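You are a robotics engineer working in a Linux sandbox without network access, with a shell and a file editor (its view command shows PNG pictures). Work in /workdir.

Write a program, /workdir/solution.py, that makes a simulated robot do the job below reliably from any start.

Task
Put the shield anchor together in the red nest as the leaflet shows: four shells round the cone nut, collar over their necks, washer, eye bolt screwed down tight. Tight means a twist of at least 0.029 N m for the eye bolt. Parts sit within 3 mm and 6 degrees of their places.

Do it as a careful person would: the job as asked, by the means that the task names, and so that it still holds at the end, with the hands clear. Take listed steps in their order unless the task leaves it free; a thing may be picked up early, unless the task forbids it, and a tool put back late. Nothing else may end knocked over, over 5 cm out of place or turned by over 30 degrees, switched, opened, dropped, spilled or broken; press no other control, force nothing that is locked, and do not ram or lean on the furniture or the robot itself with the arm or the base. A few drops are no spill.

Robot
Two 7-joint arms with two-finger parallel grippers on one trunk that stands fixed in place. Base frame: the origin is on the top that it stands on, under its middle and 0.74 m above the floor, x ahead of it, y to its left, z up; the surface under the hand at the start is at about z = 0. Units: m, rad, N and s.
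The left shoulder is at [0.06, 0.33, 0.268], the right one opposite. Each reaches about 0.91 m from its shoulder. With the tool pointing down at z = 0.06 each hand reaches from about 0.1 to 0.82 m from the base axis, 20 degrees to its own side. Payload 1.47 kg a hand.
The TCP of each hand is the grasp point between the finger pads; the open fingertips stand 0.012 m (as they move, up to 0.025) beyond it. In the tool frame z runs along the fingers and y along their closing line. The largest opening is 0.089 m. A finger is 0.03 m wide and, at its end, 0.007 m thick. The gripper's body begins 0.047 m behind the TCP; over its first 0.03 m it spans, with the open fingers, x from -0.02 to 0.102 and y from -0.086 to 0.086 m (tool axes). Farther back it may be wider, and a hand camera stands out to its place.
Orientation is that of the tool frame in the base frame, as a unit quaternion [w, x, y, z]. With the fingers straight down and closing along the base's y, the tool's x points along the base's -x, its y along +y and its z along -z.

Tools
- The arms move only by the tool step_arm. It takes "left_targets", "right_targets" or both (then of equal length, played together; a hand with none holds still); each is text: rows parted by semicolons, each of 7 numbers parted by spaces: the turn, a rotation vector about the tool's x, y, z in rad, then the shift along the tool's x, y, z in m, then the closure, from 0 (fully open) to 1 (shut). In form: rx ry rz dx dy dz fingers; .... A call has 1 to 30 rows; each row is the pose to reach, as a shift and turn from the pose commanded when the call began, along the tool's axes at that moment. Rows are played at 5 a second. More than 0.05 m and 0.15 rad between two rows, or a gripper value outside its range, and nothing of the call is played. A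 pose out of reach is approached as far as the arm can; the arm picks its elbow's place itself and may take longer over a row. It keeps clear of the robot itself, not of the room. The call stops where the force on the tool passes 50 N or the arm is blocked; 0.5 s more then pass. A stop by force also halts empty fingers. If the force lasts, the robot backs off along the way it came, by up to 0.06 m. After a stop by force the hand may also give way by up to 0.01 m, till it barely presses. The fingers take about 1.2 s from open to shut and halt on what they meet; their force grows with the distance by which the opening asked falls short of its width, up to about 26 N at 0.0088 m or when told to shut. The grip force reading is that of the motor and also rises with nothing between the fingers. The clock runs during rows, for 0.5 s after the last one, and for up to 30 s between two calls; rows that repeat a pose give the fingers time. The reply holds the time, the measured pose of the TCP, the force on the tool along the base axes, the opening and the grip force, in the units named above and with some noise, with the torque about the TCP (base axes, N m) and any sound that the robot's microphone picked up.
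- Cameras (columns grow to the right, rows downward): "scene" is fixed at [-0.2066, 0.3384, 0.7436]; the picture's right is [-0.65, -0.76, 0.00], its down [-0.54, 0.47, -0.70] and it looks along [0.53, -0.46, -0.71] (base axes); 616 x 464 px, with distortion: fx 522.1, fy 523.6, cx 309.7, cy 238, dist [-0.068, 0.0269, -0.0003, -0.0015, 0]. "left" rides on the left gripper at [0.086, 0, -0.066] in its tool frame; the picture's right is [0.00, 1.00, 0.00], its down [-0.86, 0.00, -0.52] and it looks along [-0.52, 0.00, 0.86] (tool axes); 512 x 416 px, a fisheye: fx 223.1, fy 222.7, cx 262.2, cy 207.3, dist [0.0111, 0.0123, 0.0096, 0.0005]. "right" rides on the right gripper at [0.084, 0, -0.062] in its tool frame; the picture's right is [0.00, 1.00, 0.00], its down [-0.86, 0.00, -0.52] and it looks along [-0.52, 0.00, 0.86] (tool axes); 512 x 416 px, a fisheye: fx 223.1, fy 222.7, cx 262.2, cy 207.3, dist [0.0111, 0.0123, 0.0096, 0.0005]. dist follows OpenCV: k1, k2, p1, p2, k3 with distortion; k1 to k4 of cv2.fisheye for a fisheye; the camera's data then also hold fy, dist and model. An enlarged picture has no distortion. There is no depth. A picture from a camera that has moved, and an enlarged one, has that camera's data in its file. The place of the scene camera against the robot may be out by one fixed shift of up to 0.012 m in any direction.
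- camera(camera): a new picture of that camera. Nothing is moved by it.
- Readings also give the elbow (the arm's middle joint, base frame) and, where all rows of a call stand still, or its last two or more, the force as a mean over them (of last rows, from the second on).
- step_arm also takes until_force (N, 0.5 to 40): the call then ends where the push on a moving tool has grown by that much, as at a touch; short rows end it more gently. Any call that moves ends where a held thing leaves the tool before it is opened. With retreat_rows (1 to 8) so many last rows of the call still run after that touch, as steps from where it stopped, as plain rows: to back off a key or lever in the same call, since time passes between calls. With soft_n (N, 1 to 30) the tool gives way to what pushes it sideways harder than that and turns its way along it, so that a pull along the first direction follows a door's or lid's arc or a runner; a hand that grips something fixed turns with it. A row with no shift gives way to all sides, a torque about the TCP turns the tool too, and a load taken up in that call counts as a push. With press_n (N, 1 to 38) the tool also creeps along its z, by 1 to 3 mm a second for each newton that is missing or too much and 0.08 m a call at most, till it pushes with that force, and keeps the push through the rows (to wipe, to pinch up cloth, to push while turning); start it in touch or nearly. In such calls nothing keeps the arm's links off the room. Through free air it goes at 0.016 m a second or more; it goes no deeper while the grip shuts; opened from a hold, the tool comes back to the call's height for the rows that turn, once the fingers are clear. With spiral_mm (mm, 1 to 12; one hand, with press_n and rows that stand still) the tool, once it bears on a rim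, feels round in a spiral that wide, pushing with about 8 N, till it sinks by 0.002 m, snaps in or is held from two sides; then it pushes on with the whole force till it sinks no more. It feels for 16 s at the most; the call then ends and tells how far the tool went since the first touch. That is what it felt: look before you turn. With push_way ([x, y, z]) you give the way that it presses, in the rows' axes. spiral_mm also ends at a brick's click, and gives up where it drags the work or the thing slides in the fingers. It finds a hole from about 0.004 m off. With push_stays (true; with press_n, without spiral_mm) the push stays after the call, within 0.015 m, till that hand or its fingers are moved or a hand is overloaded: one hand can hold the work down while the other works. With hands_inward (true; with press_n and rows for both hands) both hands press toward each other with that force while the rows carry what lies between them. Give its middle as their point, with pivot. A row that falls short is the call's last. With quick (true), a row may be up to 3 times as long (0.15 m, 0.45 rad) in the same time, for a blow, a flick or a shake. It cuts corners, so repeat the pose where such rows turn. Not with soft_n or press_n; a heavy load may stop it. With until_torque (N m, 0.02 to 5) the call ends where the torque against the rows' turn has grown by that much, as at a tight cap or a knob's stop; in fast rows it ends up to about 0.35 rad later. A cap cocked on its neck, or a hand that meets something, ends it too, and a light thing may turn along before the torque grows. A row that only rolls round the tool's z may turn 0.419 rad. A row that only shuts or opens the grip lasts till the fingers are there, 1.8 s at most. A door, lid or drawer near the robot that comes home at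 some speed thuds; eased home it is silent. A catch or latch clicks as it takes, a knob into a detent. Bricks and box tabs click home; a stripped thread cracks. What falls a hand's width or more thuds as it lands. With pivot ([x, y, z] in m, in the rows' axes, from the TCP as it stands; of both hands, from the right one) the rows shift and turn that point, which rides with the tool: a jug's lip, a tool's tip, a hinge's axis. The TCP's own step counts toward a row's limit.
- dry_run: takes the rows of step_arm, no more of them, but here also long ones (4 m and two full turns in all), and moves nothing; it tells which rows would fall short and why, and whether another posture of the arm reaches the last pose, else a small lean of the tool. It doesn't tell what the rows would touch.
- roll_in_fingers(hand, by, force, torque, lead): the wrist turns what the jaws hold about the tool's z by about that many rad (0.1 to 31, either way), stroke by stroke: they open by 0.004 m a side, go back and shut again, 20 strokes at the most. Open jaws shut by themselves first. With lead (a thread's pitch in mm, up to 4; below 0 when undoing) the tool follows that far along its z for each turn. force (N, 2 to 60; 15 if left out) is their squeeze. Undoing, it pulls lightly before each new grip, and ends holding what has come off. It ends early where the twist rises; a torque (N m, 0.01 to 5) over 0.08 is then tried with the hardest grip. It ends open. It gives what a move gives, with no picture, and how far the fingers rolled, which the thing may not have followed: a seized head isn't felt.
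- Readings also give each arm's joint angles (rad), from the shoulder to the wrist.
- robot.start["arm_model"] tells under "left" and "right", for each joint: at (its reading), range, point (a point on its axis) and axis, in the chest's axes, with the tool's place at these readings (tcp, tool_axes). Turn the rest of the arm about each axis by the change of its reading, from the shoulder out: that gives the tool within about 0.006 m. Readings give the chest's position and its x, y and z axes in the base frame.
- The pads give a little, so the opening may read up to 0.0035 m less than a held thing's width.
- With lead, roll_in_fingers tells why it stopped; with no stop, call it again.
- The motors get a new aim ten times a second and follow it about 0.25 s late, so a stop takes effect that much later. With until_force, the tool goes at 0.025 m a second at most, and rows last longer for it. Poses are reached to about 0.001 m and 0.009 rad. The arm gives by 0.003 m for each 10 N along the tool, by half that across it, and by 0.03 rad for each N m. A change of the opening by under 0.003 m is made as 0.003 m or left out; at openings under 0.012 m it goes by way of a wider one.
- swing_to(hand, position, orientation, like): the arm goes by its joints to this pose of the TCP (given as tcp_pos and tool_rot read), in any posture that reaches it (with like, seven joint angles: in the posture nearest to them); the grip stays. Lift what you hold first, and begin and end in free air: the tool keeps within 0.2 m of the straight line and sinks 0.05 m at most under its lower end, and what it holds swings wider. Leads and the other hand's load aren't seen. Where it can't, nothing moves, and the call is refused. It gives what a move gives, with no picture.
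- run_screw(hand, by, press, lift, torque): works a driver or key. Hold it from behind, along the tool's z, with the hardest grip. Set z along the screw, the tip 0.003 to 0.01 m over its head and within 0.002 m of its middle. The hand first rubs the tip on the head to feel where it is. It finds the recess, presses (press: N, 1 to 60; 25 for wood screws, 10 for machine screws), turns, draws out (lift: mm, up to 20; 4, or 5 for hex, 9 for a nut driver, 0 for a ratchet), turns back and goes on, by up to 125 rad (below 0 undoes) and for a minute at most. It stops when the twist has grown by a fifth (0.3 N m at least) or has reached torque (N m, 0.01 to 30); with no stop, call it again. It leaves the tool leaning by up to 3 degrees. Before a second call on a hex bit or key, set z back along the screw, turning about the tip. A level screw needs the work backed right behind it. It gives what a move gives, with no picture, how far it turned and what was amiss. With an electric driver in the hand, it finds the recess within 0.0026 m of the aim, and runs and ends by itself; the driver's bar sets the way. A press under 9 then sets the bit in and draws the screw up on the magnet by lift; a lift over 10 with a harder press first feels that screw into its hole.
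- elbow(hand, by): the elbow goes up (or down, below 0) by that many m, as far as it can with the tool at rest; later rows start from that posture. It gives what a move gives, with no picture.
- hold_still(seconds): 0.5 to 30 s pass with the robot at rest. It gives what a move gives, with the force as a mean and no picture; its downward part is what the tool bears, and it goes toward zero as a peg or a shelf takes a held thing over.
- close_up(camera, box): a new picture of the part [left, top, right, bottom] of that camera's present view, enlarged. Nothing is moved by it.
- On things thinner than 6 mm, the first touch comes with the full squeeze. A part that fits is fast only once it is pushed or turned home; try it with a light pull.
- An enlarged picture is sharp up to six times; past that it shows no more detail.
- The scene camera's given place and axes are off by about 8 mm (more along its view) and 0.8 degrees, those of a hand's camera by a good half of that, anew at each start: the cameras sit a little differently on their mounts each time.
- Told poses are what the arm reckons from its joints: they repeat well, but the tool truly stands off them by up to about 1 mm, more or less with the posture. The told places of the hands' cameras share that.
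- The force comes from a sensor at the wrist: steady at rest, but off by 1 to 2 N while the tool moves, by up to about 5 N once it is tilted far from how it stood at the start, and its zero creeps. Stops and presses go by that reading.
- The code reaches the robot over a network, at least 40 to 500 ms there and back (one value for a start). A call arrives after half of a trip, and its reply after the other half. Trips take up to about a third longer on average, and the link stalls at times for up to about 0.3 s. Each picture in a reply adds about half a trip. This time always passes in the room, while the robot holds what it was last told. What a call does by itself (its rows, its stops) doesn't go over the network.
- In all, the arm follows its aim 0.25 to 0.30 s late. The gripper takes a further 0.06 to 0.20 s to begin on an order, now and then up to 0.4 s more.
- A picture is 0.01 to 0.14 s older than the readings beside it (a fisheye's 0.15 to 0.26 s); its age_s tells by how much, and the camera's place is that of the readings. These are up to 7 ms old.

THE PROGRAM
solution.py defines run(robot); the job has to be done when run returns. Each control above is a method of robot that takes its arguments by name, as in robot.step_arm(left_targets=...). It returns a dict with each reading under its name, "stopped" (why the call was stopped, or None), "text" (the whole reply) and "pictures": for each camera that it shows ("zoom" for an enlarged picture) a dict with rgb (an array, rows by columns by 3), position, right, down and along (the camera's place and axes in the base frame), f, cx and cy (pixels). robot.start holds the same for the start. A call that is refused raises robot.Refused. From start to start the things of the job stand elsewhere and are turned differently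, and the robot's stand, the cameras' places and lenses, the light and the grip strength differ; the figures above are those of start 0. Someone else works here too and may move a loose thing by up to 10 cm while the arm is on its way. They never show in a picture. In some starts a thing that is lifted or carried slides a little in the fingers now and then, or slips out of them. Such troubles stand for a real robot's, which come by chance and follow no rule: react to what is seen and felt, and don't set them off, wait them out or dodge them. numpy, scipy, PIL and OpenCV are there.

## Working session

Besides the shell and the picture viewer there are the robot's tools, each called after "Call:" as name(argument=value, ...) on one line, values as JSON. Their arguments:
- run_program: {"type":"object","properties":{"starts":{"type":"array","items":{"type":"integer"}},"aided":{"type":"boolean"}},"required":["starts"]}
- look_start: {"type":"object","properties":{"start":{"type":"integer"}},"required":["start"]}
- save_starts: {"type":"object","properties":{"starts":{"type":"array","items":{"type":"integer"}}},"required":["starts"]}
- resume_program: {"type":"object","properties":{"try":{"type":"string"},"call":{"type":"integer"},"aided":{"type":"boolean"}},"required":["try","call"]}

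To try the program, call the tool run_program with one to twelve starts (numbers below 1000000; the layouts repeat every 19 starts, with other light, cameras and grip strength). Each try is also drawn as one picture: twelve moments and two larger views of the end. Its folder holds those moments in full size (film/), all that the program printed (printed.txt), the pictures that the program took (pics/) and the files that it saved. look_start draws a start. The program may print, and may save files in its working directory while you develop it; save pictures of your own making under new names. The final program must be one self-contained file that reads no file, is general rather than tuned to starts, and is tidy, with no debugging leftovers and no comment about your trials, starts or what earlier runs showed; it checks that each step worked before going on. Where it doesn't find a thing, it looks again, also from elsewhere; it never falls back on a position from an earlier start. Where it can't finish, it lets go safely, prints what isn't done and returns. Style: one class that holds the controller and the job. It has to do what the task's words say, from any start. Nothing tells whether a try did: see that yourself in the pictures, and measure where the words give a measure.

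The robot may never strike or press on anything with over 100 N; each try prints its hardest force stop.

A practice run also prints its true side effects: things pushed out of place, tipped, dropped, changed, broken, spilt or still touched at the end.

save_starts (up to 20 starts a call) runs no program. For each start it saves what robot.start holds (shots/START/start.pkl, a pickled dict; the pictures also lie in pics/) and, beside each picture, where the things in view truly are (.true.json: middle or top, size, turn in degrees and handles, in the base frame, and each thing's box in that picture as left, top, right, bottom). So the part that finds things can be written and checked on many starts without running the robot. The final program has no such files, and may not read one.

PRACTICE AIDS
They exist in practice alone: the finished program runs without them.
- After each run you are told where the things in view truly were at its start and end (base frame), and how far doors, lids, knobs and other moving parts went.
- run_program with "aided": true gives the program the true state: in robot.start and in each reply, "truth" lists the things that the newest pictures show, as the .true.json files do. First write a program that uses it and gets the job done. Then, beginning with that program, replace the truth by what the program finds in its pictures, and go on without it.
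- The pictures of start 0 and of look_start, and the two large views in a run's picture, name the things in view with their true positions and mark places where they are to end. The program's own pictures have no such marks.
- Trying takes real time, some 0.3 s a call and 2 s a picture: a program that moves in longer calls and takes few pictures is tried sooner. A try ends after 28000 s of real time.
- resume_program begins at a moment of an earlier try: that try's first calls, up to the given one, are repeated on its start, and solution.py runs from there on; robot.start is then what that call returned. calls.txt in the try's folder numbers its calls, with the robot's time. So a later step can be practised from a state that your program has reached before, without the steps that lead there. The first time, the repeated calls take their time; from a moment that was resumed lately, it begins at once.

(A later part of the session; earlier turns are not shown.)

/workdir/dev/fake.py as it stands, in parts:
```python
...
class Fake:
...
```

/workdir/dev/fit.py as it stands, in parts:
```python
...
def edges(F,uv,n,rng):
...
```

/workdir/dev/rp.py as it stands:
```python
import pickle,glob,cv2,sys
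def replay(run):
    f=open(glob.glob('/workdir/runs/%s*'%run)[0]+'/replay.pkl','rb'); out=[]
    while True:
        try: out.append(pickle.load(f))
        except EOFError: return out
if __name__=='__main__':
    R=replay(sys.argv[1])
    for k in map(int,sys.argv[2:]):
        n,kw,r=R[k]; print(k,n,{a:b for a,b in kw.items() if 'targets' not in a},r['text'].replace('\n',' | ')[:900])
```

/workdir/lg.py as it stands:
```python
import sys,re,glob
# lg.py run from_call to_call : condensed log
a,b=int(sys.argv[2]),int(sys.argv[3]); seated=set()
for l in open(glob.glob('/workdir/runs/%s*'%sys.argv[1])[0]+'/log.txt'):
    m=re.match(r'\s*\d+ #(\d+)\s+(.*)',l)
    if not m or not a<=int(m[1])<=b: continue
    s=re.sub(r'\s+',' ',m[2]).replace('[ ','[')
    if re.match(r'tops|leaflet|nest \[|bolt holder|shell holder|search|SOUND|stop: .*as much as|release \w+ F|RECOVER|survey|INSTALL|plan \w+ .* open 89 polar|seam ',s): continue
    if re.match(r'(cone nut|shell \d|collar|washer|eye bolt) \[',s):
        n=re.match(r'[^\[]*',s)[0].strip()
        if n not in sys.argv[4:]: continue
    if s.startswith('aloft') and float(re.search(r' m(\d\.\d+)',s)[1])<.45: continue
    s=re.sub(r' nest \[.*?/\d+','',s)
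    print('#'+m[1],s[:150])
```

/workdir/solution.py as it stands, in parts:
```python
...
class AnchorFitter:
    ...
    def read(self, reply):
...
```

View /workdir/runs/026_start3/film.png

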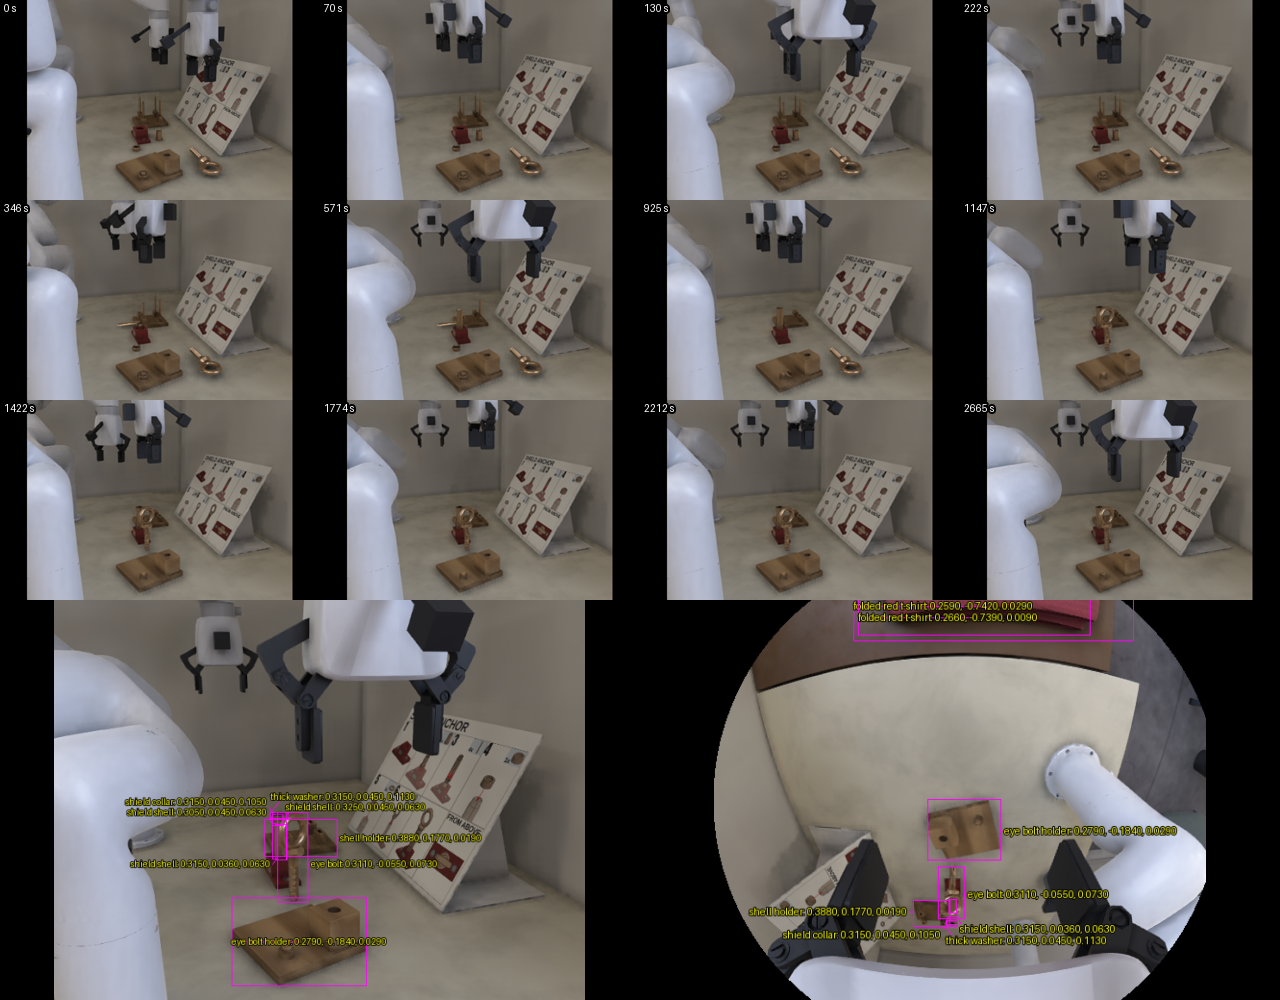

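```bash
cd /workdir && grep -n "DROPP" runs/026_start5/log.txt;  python lg.py 026_start5 0 3000 "shell 1" "shell 2" | awk '/DROPPING shell/{p=1} p' | cut -c1-170 | grep -v "aloft BOLT" | head -60; grep -m4 "leaflet\|nest \[\|holder \[" runs/026_start5/log.txt
```

```text
51:  222 #122 DROPPING shell 1 [366.8 108.3  91.9] tilt(0.0 -0.2 +1) hd-171 m0.76/0
95:  421 #235 DROPPING shell 2 [435.2 119.8  58.3] tilt(-0.7 0.1 +1) hd-172 m0.74/0
#122 DROPPING shell 1 [366.8 108.3 91.9] tilt(0.0 -0.2 +1) hd-171 m0.76/0
#124 TROUBLE in play : the shell 1 slipped out of the left hand 
#171 aloft SHELL shell holder 6 [253.4 121.6 13. ] tilt(78.9 -0.7 +0) hd-1 m0.57/1157 [18]
#171 shell 1 [378.5 44.1 14. ] tilt(-0.1 -0.0 +1) hd-171 m0.78/0
#171 shell 2 [435.6 117.9 14.1] tilt(-0.1 0.1 +1) hd-173 m0.74/0
#174 plan left cost 0.22 gap 30.0 elbow 327 wrist 0.77 open 20 top polar [422.5 -42.9 123.7 -37.7 0.1 -0.1]
#178 locate shell 1 [378. 44.7 14.1] tilt(-0.1 0.1 +1) hd-171 m0.86/271 [20]
#179 plan left cost 0.07 gap 30.0 elbow 304 wrist 0.77 open 20 top polar [421.5 -42.8 123.7 -37.8 0. -0.2]
#186 locate shell 1 [378.4 45. 14.1] tilt(-0.2 0.2 +1) hd-171 m0.91/254 [21]
#192 took shell 1 top left w4.8
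#193 plan left cost 0.22 gap 30.0 elbow 305 wrist 0.81 open 0 polar [427.7 -53.4 136.3 53.4 -0. -0. ]
#199 sight shell 1 [314.4 -18.5 60.1] tilt(0.3 -0.8 +1) hd-90 m0.88/361 slid [-0.9 -0.5 -1.7 -0.1 1.1 -0.5] [22]
#207 release left [313.8 -5.2 28.3] tilt(-0.1 -0.0 +1) hd-90 m0.88/361 F [0. 0. -0.2]
#212 sight shell 1 [313. -5.3 17.6] tilt(0.1 -0.2 +1) hd-89 m0.90/406 [23]
#216 plan left cost 0.22 gap 30.0 elbow 325 wrist 0.77 open 20 top polar [424.1 -30.2 123.7 -52.8 0. -0.1]
#220 locate shell 2 [435. 118.8 14.2] tilt(-0.4 0.3 +1) hd-172 m0.84/273 [24]
#221 plan left cost 0.09 gap 30.0 elbow 311 wrist 0.76 open 20 top polar [422.5 -30.1 123.8 -52.2 -0.1 -0.5]
#228 locate shell 2 [435.2 118.4 14.2] tilt(-0.2 0.4 +1) hd-174 m0.80/254 [25]
#235 took shell 2 top left w4.8
#235 DROPPING shell 2 [435.2 119.8 58.3] tilt(-0.7 0.1 +1) hd-172 m0.74/0
#237 TROUBLE in play : the shell 2 slipped out of the left hand 
#286 aloft SHELL shell holder 6 [338.1 111.8 7.8] tilt(-79.8 0.4 +0) hd180 m0.80/1075 [33]
#321 aloft SHELL shell holder 6 [254.4 126.2 10.3] tilt(83.4 3.8 +0) hd4 m0.55/931 [35]
#321 shell 1 [313. -5.3 17.6] tilt(0.1 -0.2 +1) hd-89 m0.90/406
#321 shell 2 [489.4 144.2 14.6] tilt(12.9 -77.1 +0) hd-77 m0.86/0
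#324 plan left cost 2.94 gap 4.4 elbow 307 wrist 0.49 open 32 side polar [479. -26. 28.9 -51.1 4.9 -5.2]
#328 locate shell 2 [488.5 144.1 14.3] tilt(12.7 -77.3 +0) hd-77 m0.77/309 [36]
#329 plan left cost 2.72 gap 4.9 elbow 305 wrist 0.48 open 32 side polar [478. -26.1 28.8 -51.2 4.7 -5.3]
#337 locate shell 2 [488.6 143.8 14. ] tilt(12.7 -77.3 +0) hd-77 m0.88/315 [37]
#341 touched; to go [0.2 0. -2.6] tcp z 27.3
#346 TROUBLE in take : the fingers did not shut on the shell 2 
#393 aloft SHELL shell holder 6 [257. 114.1 -4.2] tilt(80.3 -0.7 +0) hd-1 m0.67/1178 [45]
#393 aloft SHELL shell holder 6 [503. 56.1 15.7] tilt(7.1 76.8 +0) hd83 m0.47/899 [46]
#428 aloft SHELL shell holder 6 [248.1 111.3 -10. ] tilt(78.8 -0.6 +0) hd-1 m0.67/1072 [48]
#428 aloft SHELL shell holder 6 [330.3 110.3 3.2] tilt(-85.2 1.1 +0) hd179 m0.47/477 [49]
#465 aloft SHELL shell holder 6 [245.8 128.3 5.3] tilt(75.9 -3.0 +0) hd-3 m0.58/995 [50]
#465 shell 1 [313. -5.3 17.6] tilt(0.1 -0.2 +1) hd-89 m0.90/406
#465 shell 2 [513.4 146.7 14.1] tilt(-2.9 -86.9 +0) hd-93 m0.80/0
#465 shell 4 None
#468 TROUBLE in choose : no hand has a clear way there 
#512 aloft SHELL shell holder 6 [245.6 128.4 5.3] tilt(76.3 -3.0 +0) hd-3 m0.61/966 [56]
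#512 aloft SHELL nest 6 [325.6 111.7 27.9] tilt(-79.1 0.5 +0) hd180 m0.58/559 [57]
#512 aloft SHELL shell holder 6 [333.9 127.7 28.7] tilt(-72.3 -1.0 +0) hd-179 m0.54/899 [58]
#512 shell 1 [313. -5.3 17.6] tilt(0.1 -0.2 +1) hd-89 m0.90/406
#512 shell 2 [513.2 147. 14. ] tilt(-2.8 -87.0 +0) hd-93 m0.78/0
#514 TROUBLE in choose : no hand has a clear way there 
#558 aloft SHELL shell holder 6 [244.6 126.3 8.7] tilt(84.3 3.7 +0) hd4 m0.62/834 [66]
#558 aloft SHELL nest 6 [334.3 114.1 12.4] tilt(-76.6 2.2 +0) hd178 m0.53/595 [67]
#558 aloft SHELL shell holder 6 [501.8 66.1 -11.8] tilt(2.9 87.1 +0) hd87 m0.55/756 [68]
#558 shell 1 [313. -5.3 17.6] tilt(0.1 -0.2 +1) hd-89 m0.90/406
#558 shell 2 [513.7 147.3 14.2] tilt(-2.9 -87.0 +0) hd-93 m0.79/0
#560 TROUBLE in choose : no hand has a clear way there 
#604 aloft SHELL shell holder 6 [334.7 114.7 24.1] tilt(-79.3 0.1 +0) hd180 m0.64/1049 [75]
#604 aloft SHELL nest 6 [336. 107.4 16.2] tilt(-74.4 5.5 +0) hd174 m0.47/581 [76]
#604 aloft SHELL shell holder 6 [338.4 107.2 7.6] tilt(-78.9 0.5 +0) hd180 m0.61/730 [77]
#604 shell 1 [313. -5.3 17.6] tilt(0.1 -0.2 +1) hd-89 m0.90/406
#604 shell 2 [513.3 146.9 14. ] tilt(-2.9 -87.0 +0) hd-93 m0.78/0
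#606 TROUBLE in choose : no hand has a clear way there 
#650 aloft SHELL shell holder 6 [338. 107.5 7.7] tilt(-79.9 0.3 +0) hd180 m0.68/1040 [85]
#650 aloft SHELL nest 6 [333.7 118. 29. ] tilt(-79.6 0.1 +0) hd180 m0.54/848 [86]
   56 #36    leaflet [515.3   7.4   0.1] tilt(0.0 -0.0 +1) hd-3 m0.00/0
   56 #36    nest [315.   -4.7   0.1] tilt(-0.0 0.1 +1) hd0 m0.76/537
   56 #36    bolt holder [ 360.2 -238.5   -0.3] tilt(-0.0 -0.1 +1) hd-107 m0.84/172
   56 #36    shell holder [397.5  80.1   0. ] tilt(-0.0 -0.0 +1) hd-170 m0.87/340
```

View /workdir/runs/026_start5/film.png

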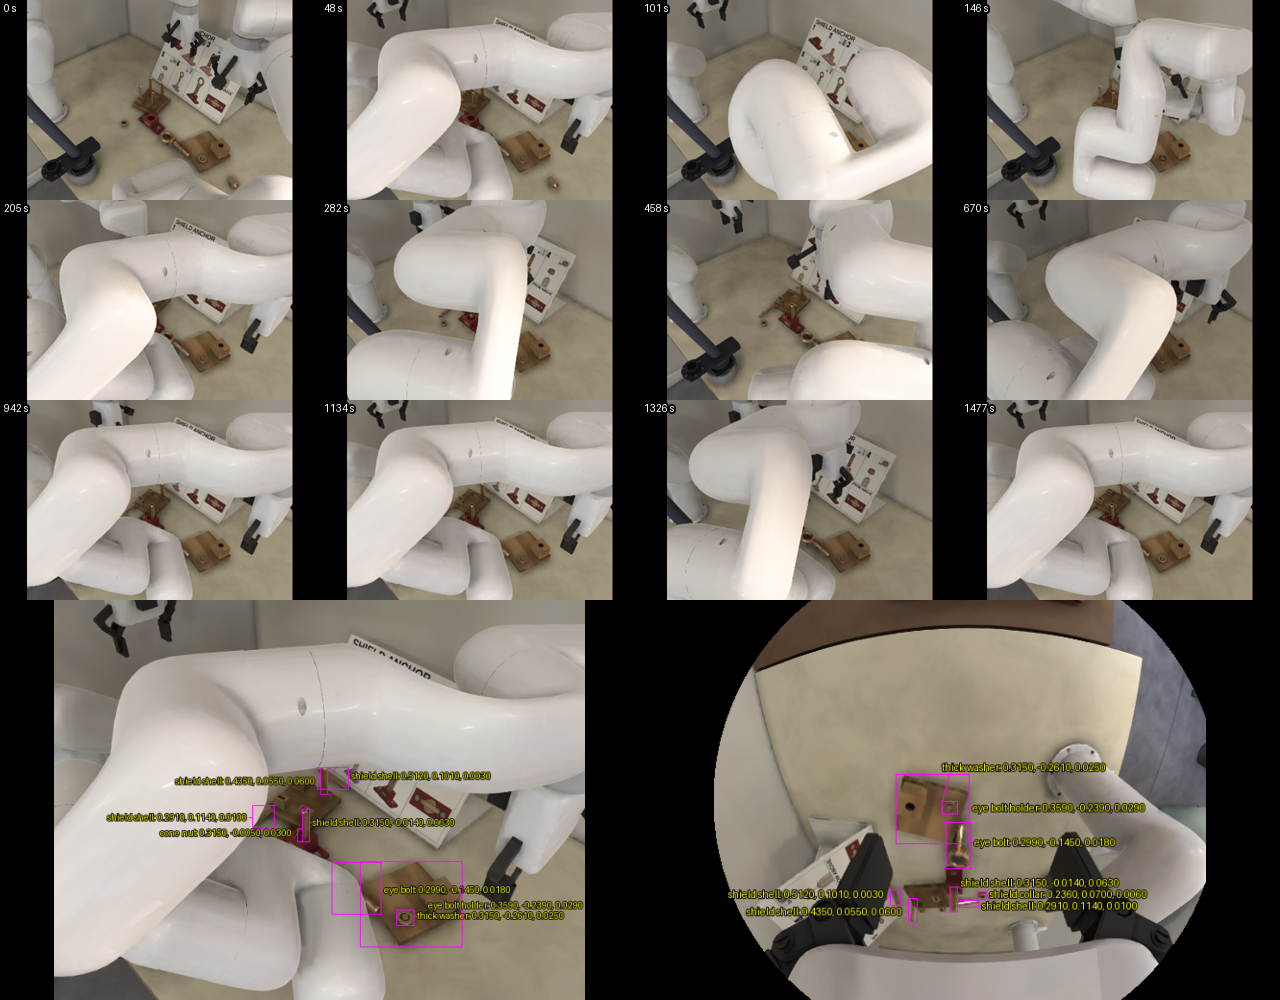

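```bash
cd /workdir && nproc; free -g | head -2; ls dev cases | head -60; cat dev/fake.py dev/t_collect.py dev/cases.py dev/t_grip.py; ls dev/hooks*; cat dev/hooks_res*.py 2>/dev/null
```

```text
2
               total        used        free      shared  buff/cache   available
Mem:               3           0           3           0           0           3
cases:
025_start13.pkl
025_start3.pkl
025_start4.pkl
025_start9.pkl

dev:
__pycache__
base.py
cal_fing.py
cal_nest.py
cases.py
chroma.py
collect.py
common.py
fake.py
fit.py
hooks.py
hooks_drop.py
hooks_plain.py
jt.py
lib.py
m_fing.py
m_finger2.py
m_leaf.py
m_nest.py
m_nest2.py
m_paper.py
m_parts.py
m_pole.py
m_pole2.py
m_shell.py
m_top.py
nest.pkl
nest2.pkl
rp.py
showset.py
t_collect.py
t_grip.py
t_ik.py
t_ik2.py
t_ik3.py
t_ik4.py
t_ik5.py
t_mem.py
t_plan.py
t_proof.py
t_seam.py
t_search.py
t_survey.py
t_touch.py
t_twin.py
t_w.py
t_w2.py
tail.py
import sys,pickle,glob,json,cv2,time,copy,resource
sys.path.insert(0,'/workdir/dev'); sys.path.insert(0,'/workdir')
from rp import replay
import numpy as np
np.set_printoptions(precision=2,suppress=True,linewidth=200)
cv2.setNumThreads(1)
class Done(BaseException): pass
def dec(r):
    r=dict(r)
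    if r.get('pictures'): r['pictures']={k:dict(p,rgb=cv2.imdecode(p['rgb'],1)) for k,p in r['pictures'].items()}
    return r
class Fake:
    class Refused(Exception): pass
    def __init__(s,R): s.R=R; s.k=0; s.start=dec(R[0][2])
    def __getattr__(s,name):
        def call(**kw):
            s.k+=1
            if s.k>=len(s.R) or s.R[s.k][0]!=name: raise Done()
            return dec(s.R[s.k][2])
        return call
def code(run=None):
    src=open('/workdir/runs/%s/solution.py'%run).read().split('# ===== development only')[0] if run else ''.join(open(f).read() for f in sorted(glob.glob('/workdir/src/p[1-5]*.py')))
    G={}; exec(compile(src,'sol','exec'),G); return G
def rss(): return resource.getrusage(resource.RUSAGE_SELF).ru_maxrss//1024
# replays a run with its own code and saves the cases of track / slot fit / search
from fake import *
import os
run=sys.argv[1]; os.makedirs('/tmp/w'+run,exist_ok=True); os.chdir('/tmp/w'+run); G={}; exec(open('/workdir/runs/%s/solution.py'%run).read(),G); G['snap']=lambda *a:''; rob=Fake(replay(run)); A=G['AnchorFitter']; os.makedirs('/workdir/cases',exist_ok=True)
names={id(v):k for k,v in G.items() if k.isupper()}
def pack(t): return dict(kind=names.get(id(getattr(t,'kind',None))),pose=t.pose,match=getattr(t,'match',0))
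def packv(v): return dict(lens=dict(v.lens,rgb=cv2.imencode('.png',np.ascontiguousarray(v.lens['rgb']))[1]),camera=v.camera,drift=v.drift,hands=[(round(2*h.shape.edges[0,1]),h.pose) for h in v.hands])
f=open('/workdir/cases/%s.pkl'%run,'wb')
def save(tag,item,views,others): pickle.dump(dict(tag=tag,k=rob.k,item=pack(item),views=[packv(v) for v in views],others=[pack(o) for o in others if hasattr(o,'kind')]),f); f.flush()
_fit=G['fit']; last=[None]
def fit(things,views,reaches,others=()):
    r=_fit(things,views,reaches,others); last[0]=r
    if reaches==(2.5,1.5,1): save('slot',things[0],r,others)
    return r
G['fit']=fit
_track=G['track']
def track(item,beside,views,others):
    _track(item,beside,views,others)
    if views: save('track',item,last[0],[*beside,*others])
G['track']=track
_search=G['search']
def search(sort,cells,wide,close,others):
    r=_search(sort,cells,wide,close,others)
    if r.match>.3 and close is not wide: save('search',r,close,others)
    return r
G['search']=search
_ef=G['edge_score']
def es(poses,*a): return _ef(poses,*a) if len(poses)<3000 else np.concatenate([_ef(p,*a) for p in np.array_split(poses,10)])
try: G['main'](rob)
except Done: pass
print(run,'stopped at',rob.k,'of',len(rob.R))
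from fake import *
def cases(G,run):
    R=G['Record']; f=open('/workdir/cases/%s.pkl'%run,'rb')
    def th(p):
        t=G['thing'](p['kind'],G[p['kind']],p['pose']); t.match=p['match']; return t
    while True:
        try: c=pickle.load(f)
        except EOFError: return
        views=[]
        for v in c['views']:
            lens=dict(v['lens'],rgb=cv2.imdecode(v['lens']['rgb'],1))
            views.append(R(image=G['features'](lens['rgb']),lens=lens,drift=v['drift'],fields={},blind=False,camera=v['camera'],hands=[R(shape=G['hand_shape'](w),pose=p) for w,p in v['hands']]))
        yield c['tag'],c['k'],th(c['item']),views,[th(o) for o in c['others']]
from fake import *
G=code(); globals().update({k:v for k,v in G.items() if not k.startswith('__')})
def setup(run):
    R=replay(run); rob=Fake(R); a=AnchorFitter(rob); a.read(R[4][2])
    fs=sorted(glob.glob('/workdir/runs/%s/state*.pkl'%run),key=lambda f:int(f.split('state')[-1][:-4])); st=pickle.load(open(fs[1],'rb'))
    for t in a.fixtures+a.parts: t.pose=st[t.name]
    for s,q in zip(a.shells,sorted([s.pose for s in a.shells],key=lambda q:min(polar(h,q)[0] for h in a.hands))): s.pose=q
    a.nut.seated=True; a.reaches=lambda p:True; return a
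def plan(a,p):
    t=time.time()
    try: P=a.grip_plans(p,a.hands); r=a.choose(P,a.known(p)); return '%s:%s %s c%.1f g%.1f e%.0f w%.2f o%.0f sh%d n%d %.1fs'%(p.name,r.hand.name[0],r.end,r.cost,r.gap,r.elbow,r.wrist,r.opening,r.shallow,len(P),time.time()-t),r
    except RuntimeError: return '%s: NONE %.1fs'%(p.name,time.time()-t),None
if __name__=='__main__':
  for run in sys.argv[1:]:
    a=setup(run); out=[]
    for p in a.parts[1:]:
        s,r=plan(a,p); out.append(s); p.spin=min(a.spins(p),key=lambda s:strain(r.hand,a.seat(p,s)@r.grip)) if r else 0; p.pose=a.seat(p,p.spin); p.seated=True
    print(run,*[o for o in out if 'shell' not in o or 'c0.' not in o],sep=' | ',flush=True)
dev/hooks.py
dev/hooks_drop.py
dev/hooks_plain.py
```

```bash
cd /workdir && cat > dev/t_collect2.py <<'E'
# replays a run with its own code and saves what each round of a survey saw
from fake import *
import os
run=sys.argv[1]; limit=int(sys.argv[2]); os.makedirs('/tmp/w'+run,exist_ok=True); os.chdir('/tmp/w'+run); G={}; exec(open('/workdir/runs/%s/solution.py'%run).read(),G); G['snap']=lambda *a:''; rob=Fake(replay(run)[:limit]); A=G['AnchorFitter']
names={id(v):k for k,v in G.items() if k.isupper()}
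def pack(t): return dict(name=t.name,kind=names.get(id(getattr(t,'kind',None))),pose=t.pose,match=getattr(t,'match',0),seated=getattr(t,'seated',None))
def packv(v): return dict(lens=dict(v.lens,rgb=cv2.imencode('.png',np.ascontiguousarray(v.lens['rgb']))[1]),camera=v.camera,drift=v.drift,hands=[(round(2*h.shape.edges[0,1]),h.pose) for h in v.hands])
f=open('/workdir/cases/a%s.pkl'%run,'wb'); W=[None]
_t=A.find_on_table
def ft(s,wide): W[0]=wide; _t(s,wide)
A.find_on_table=ft
_a=A.find_aloft
def fa(s,near):
    if any(near): pickle.dump(dict(k=rob.k,things=[pack(t) for t in s.trunk+s.fixtures+s.parts],wide=[packv(v) for v in W[0]],near=[[packv(v) for v in n] for n in near]),f); f.flush()
    _a(s,near)
A.find_aloft=fa
try: G['main'](rob)
except Done: pass
print(run,'stopped at',rob.k,'of',len(rob.R))
E
cd dev; (for a in "026_start2 570" "026_start16 560" "026_start3 712" "026_start14 420"; do python t_collect2.py $a; done > /tmp/c1.txt 2>&1 &) ; (for a in "026_start5 520" "026_start7 860" "026_start9 370" "026_start13 450" "026_start0 300"; do python t_collect2.py $a; done > /tmp/c2.txt 2>&1 &); cd ..; grep -n "DROPP" runs/026_start13/log.txt;  python lg.py 026_start13 380 3000 "shell 4" | cut -c1-170 | grep -v "aloft BOLT" | head -60; cat runs/026_start13/printed.txt
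```

```text
117:  510 #317 DROPPING shell 3 [183.3  43.8 170.8] tilt(-0.1 -0.3 +1) hd-175 m0.83/0
#382 locate shell 3 [230. 119. 13.9] tilt(-0.3 -0.1 +1) hd-169 m0.77/268 [38]
#383 plan right cost 0.16 gap 30.0 elbow 267 wrist 0.83 open 20 top polar [475.2 70.2 123.5 30.7 -0.3 -0.2]
#390 locate shell 3 [230.4 118.8 13.8] tilt(-0.2 -0.1 +1) hd-167 m0.76/258 [39]
#397 took shell 3 top right w4.9
#398 plan right cost 0.48 gap 30.0 elbow 356 wrist 0.89 open 0 polar [311. 61.7 134.8 28.4 -0. -0. ]
#404 sight shell 3 [202. -55.4 59.9] tilt(0.5 -0.1 +1) hd-178 m0.87/370 slid [-0.5 -0.2 0.7 0.1 -0.3 2.3] [40]
#412 release right [215.9 -54.7 26.7] tilt(-0.2 0.1 +1) hd-180 m0.87/370 F [0.1 0.6 -0.3]
#417 sight shell 3 [214.8 -54.7 17.3] tilt(0.5 0.6 +1) hd-180 m0.75/279 [41]
#422 plan left cost 9.07 gap 0.7 elbow 322 wrist 0.46 open 32 any polar [376. -76.2 26.8 33.8 -0.5 -0. ]
#426 locate shell 4 [166.1 -51.2 -5.7] tilt(-48.0 42.0 +0) hd138 m0.61/198 [42]
#427 plan left cost 4.79 gap 3.2 elbow 323 wrist 0.46 open 32 any polar [363.7 -78. 26.8 36. 0.2 0.6]
#435 locate shell 4 [166.8 -51.9 -5. ] tilt(-47.8 42.2 +0) hd138 m0.69/181 [43]
#439 touched; to go [0. 0.2 -2.2] tcp z 25.1
#444 TROUBLE in take : the fingers did not shut on the shell 4 
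#489 shell 4 [103.6 15.3 13.8] tilt(47.8 -42.2 +0) hd-42 m0.79/0
#492 plan right cost 7.82 gap 0.9 elbow 408 wrist 0.40 open 32 any polar [325.2 76.9 30.5 60.6 17.1 -7.7]
#496 locate shell 4 [101.1 16.3 12.9] tilt(47.9 -42.1 +0) hd-42 m0.90/293 [50]
#497 plan right cost 7.64 gap 5.0 elbow 407 wrist 0.56 open 32 any polar [337.8 80.9 30.7 56.7 28.7 -17.5]
#500 locate shell 4 [101.4 16.1 12.6] tilt(47.9 -42.0 +0) hd-42 m0.88/311 [51]
#501 plan right cost 7.00 gap 5.4 elbow 405 wrist 0.57 open 32 any polar [337.7 80.8 30.9 56.7 28.7 -16.9]
#505 touched; to go [-15.8 11.9 -31.7] tcp z 71.0
#505 TROUBLE in take : the fingers met something on the way to the shell 4 
#550 shell 4 [103.7 15. 13.8] tilt(47.7 -42.3 +0) hd-42 m0.79/0
#553 plan right cost 10.16 gap 0.9 elbow 403 wrist 0.37 open 32 any polar [341.6 81.6 30.7 55.9 16.4 -9.2]
#557 locate shell 4 [101.2 16.2 13.3] tilt(47.9 -42.1 +0) hd-42 m0.89/303 [58]
#558 plan right cost 8.89 gap 1.4 elbow 395 wrist 0.35 open 32 any polar [342.4 82. 30.3 55.7 15.6 -9.4]
#565 locate shell 4 [101.9 15.8 13.5] tilt(47.9 -42.1 +0) hd-42 m0.80/219 [59]
#569 touched; to go [-0.7 -0.2 -1.7] tcp z 28.3
#574 TROUBLE in take : the fingers did not shut on the shell 4 
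#619 shell 4 [165.3 -53.2 -5.3] tilt(-40.9 49.1 +0) hd131 m0.68/0
#622 plan right cost 2.10 gap 3.9 elbow 382 wrist 0.41 open 32 side polar [316.5 75.6 27.1 55.3 0.8 1. ]
#626 locate shell 4 [156.8 -43.3 -3.8] tilt(-40.8 49.1 +0) hd131 m0.58/232 [66]
#627 plan right cost 3.44 gap 7.8 elbow 379 wrist 0.54 open 32 side polar [316.8 75.2 29.1 55.6 2.3 6.2]
#635 locate shell 4 [156.7 -43. -3.9] tilt(-40.9 49.1 +0) hd131 m0.58/221 [67]
#639 touched; to go [-0.8 -0.4 -1.8] tcp z 26.9
#644 TROUBLE in take : the fingers did not shut on the shell 4 
#689 shell 4 [165.3 -52.7 -4.9] tilt(-40.7 49.3 +0) hd131 m0.65/0
#692 plan right cost 2.69 gap 4.5 elbow 388 wrist 0.41 open 32 side polar [317. 75.6 27. 55.1 0.8 1. ]
#696 locate shell 4 [156.9 -42.9 -3.4] tilt(-40.5 49.4 +0) hd131 m0.57/233 [73]
#697 plan right cost 3.23 gap 10.7 elbow 390 wrist 0.43 open 32 side polar [325.5 77.2 31.4 52.3 16.7 -5.7]
#700 locate shell 4 [157.3 -43.1 -4. ] tilt(-40.7 49.3 +0) hd131 m0.62/213 [74]
#701 plan right cost 2.72 gap 8.4 elbow 388 wrist 0.45 open 32 side polar [325.1 77.1 31.8 52.6 17.6 -5.9]
#709 locate shell 4 [157.8 -42.8 -3.7] tilt(-40.4 49.6 +0) hd130 m0.53/219 [75]
#713 touched; to go [-0.7 -0.4 -2. ] tcp z 30.0
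#718 TROUBLE in take : the fingers did not shut on the shell 4 
#763 shell 4 [105.3 18.3 13.5] tilt(42.4 -47.6 +0) hd-48 m0.76/0
#766 plan left cost 2.69 gap 2.6 elbow 307 wrist 0.81 open 32 side polar [350.8 -78.1 30.3 30.3 -10.5 15.5]
#770 locate shell 4 [103.1 17.3 13.2] tilt(42.8 -47.2 +0) hd-47 m0.87/318 [82]
#771 plan left cost 2.12 gap 3.6 elbow 274 wrist 0.79 open 32 side polar [351. -78.4 30.2 31. -10.6 15. ]
#779 locate shell 4 [103.7 17.5 12.6] tilt(42.7 -47.3 +0) hd-47 m0.86/399 [83]
#781 touched; to go [-0.6 0.4 -2.4] tcp z 28.8
#786 TROUBLE in take : the fingers did not shut on the shell 4 
#831 shell 4 [104. 14.7 14.1] tilt(41.8 -48.2 +0) hd-48 m0.75/0
#834 plan right cost 2.37 gap 6.6 elbow 334 wrist 0.48 open 32 side polar [321.2 77.2 30.5 -125.7 16. -9.5]
#837 locate shell 4 [104. 13.8 13.6] tilt(41.8 -48.2 +0) hd-48 m0.87/319 [89]
#838 plan right cost 2.17 gap 7.0 elbow 333 wrist 0.49 open 32 side polar [320.4 77.2 30.4 -125.8 15.7 -8.8]
#846 locate shell 4 [103.7 13.5 13.4] tilt(41.8 -48.2 +0) hd-48 m0.90/357 [90]
#850 touched; to go [-1. 0.2 -2.1] tcp z 28.7
#855 TROUBLE in take : the fingers did not shut on the shell 4 
#899 shell 4 [110.8 21.1 -6.2] tilt(42.7 -47.3 +0) hd-47 m0.90/0
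Trying again, since the cone nut slipped out of the left hand.
Trying again, since the shell 3 slipped out of the left hand.
Trying again, since the fingers did not shut on the shell 4.
Trying again, since the fingers met something on the way to the shell 4.
Trying again, since the fingers did not shut on the shell 4.
Trying again, since the fingers did not shut on the shell 4.
Trying again, since the fingers did not shut on the shell 4.
Trying again, since the fingers did not shut on the shell 4.
Trying again, since the fingers did not shut on the shell 4.
Trying again, since the shell 4 slipped out of the right hand.
Stopped, since the shell 4 gives trouble again and again. Not done: put in the shell 4, put in the collar, put in the washer, put in the eye bolt, screw the eye bolt down tight
t=1600 real=2863 cpu=342
```

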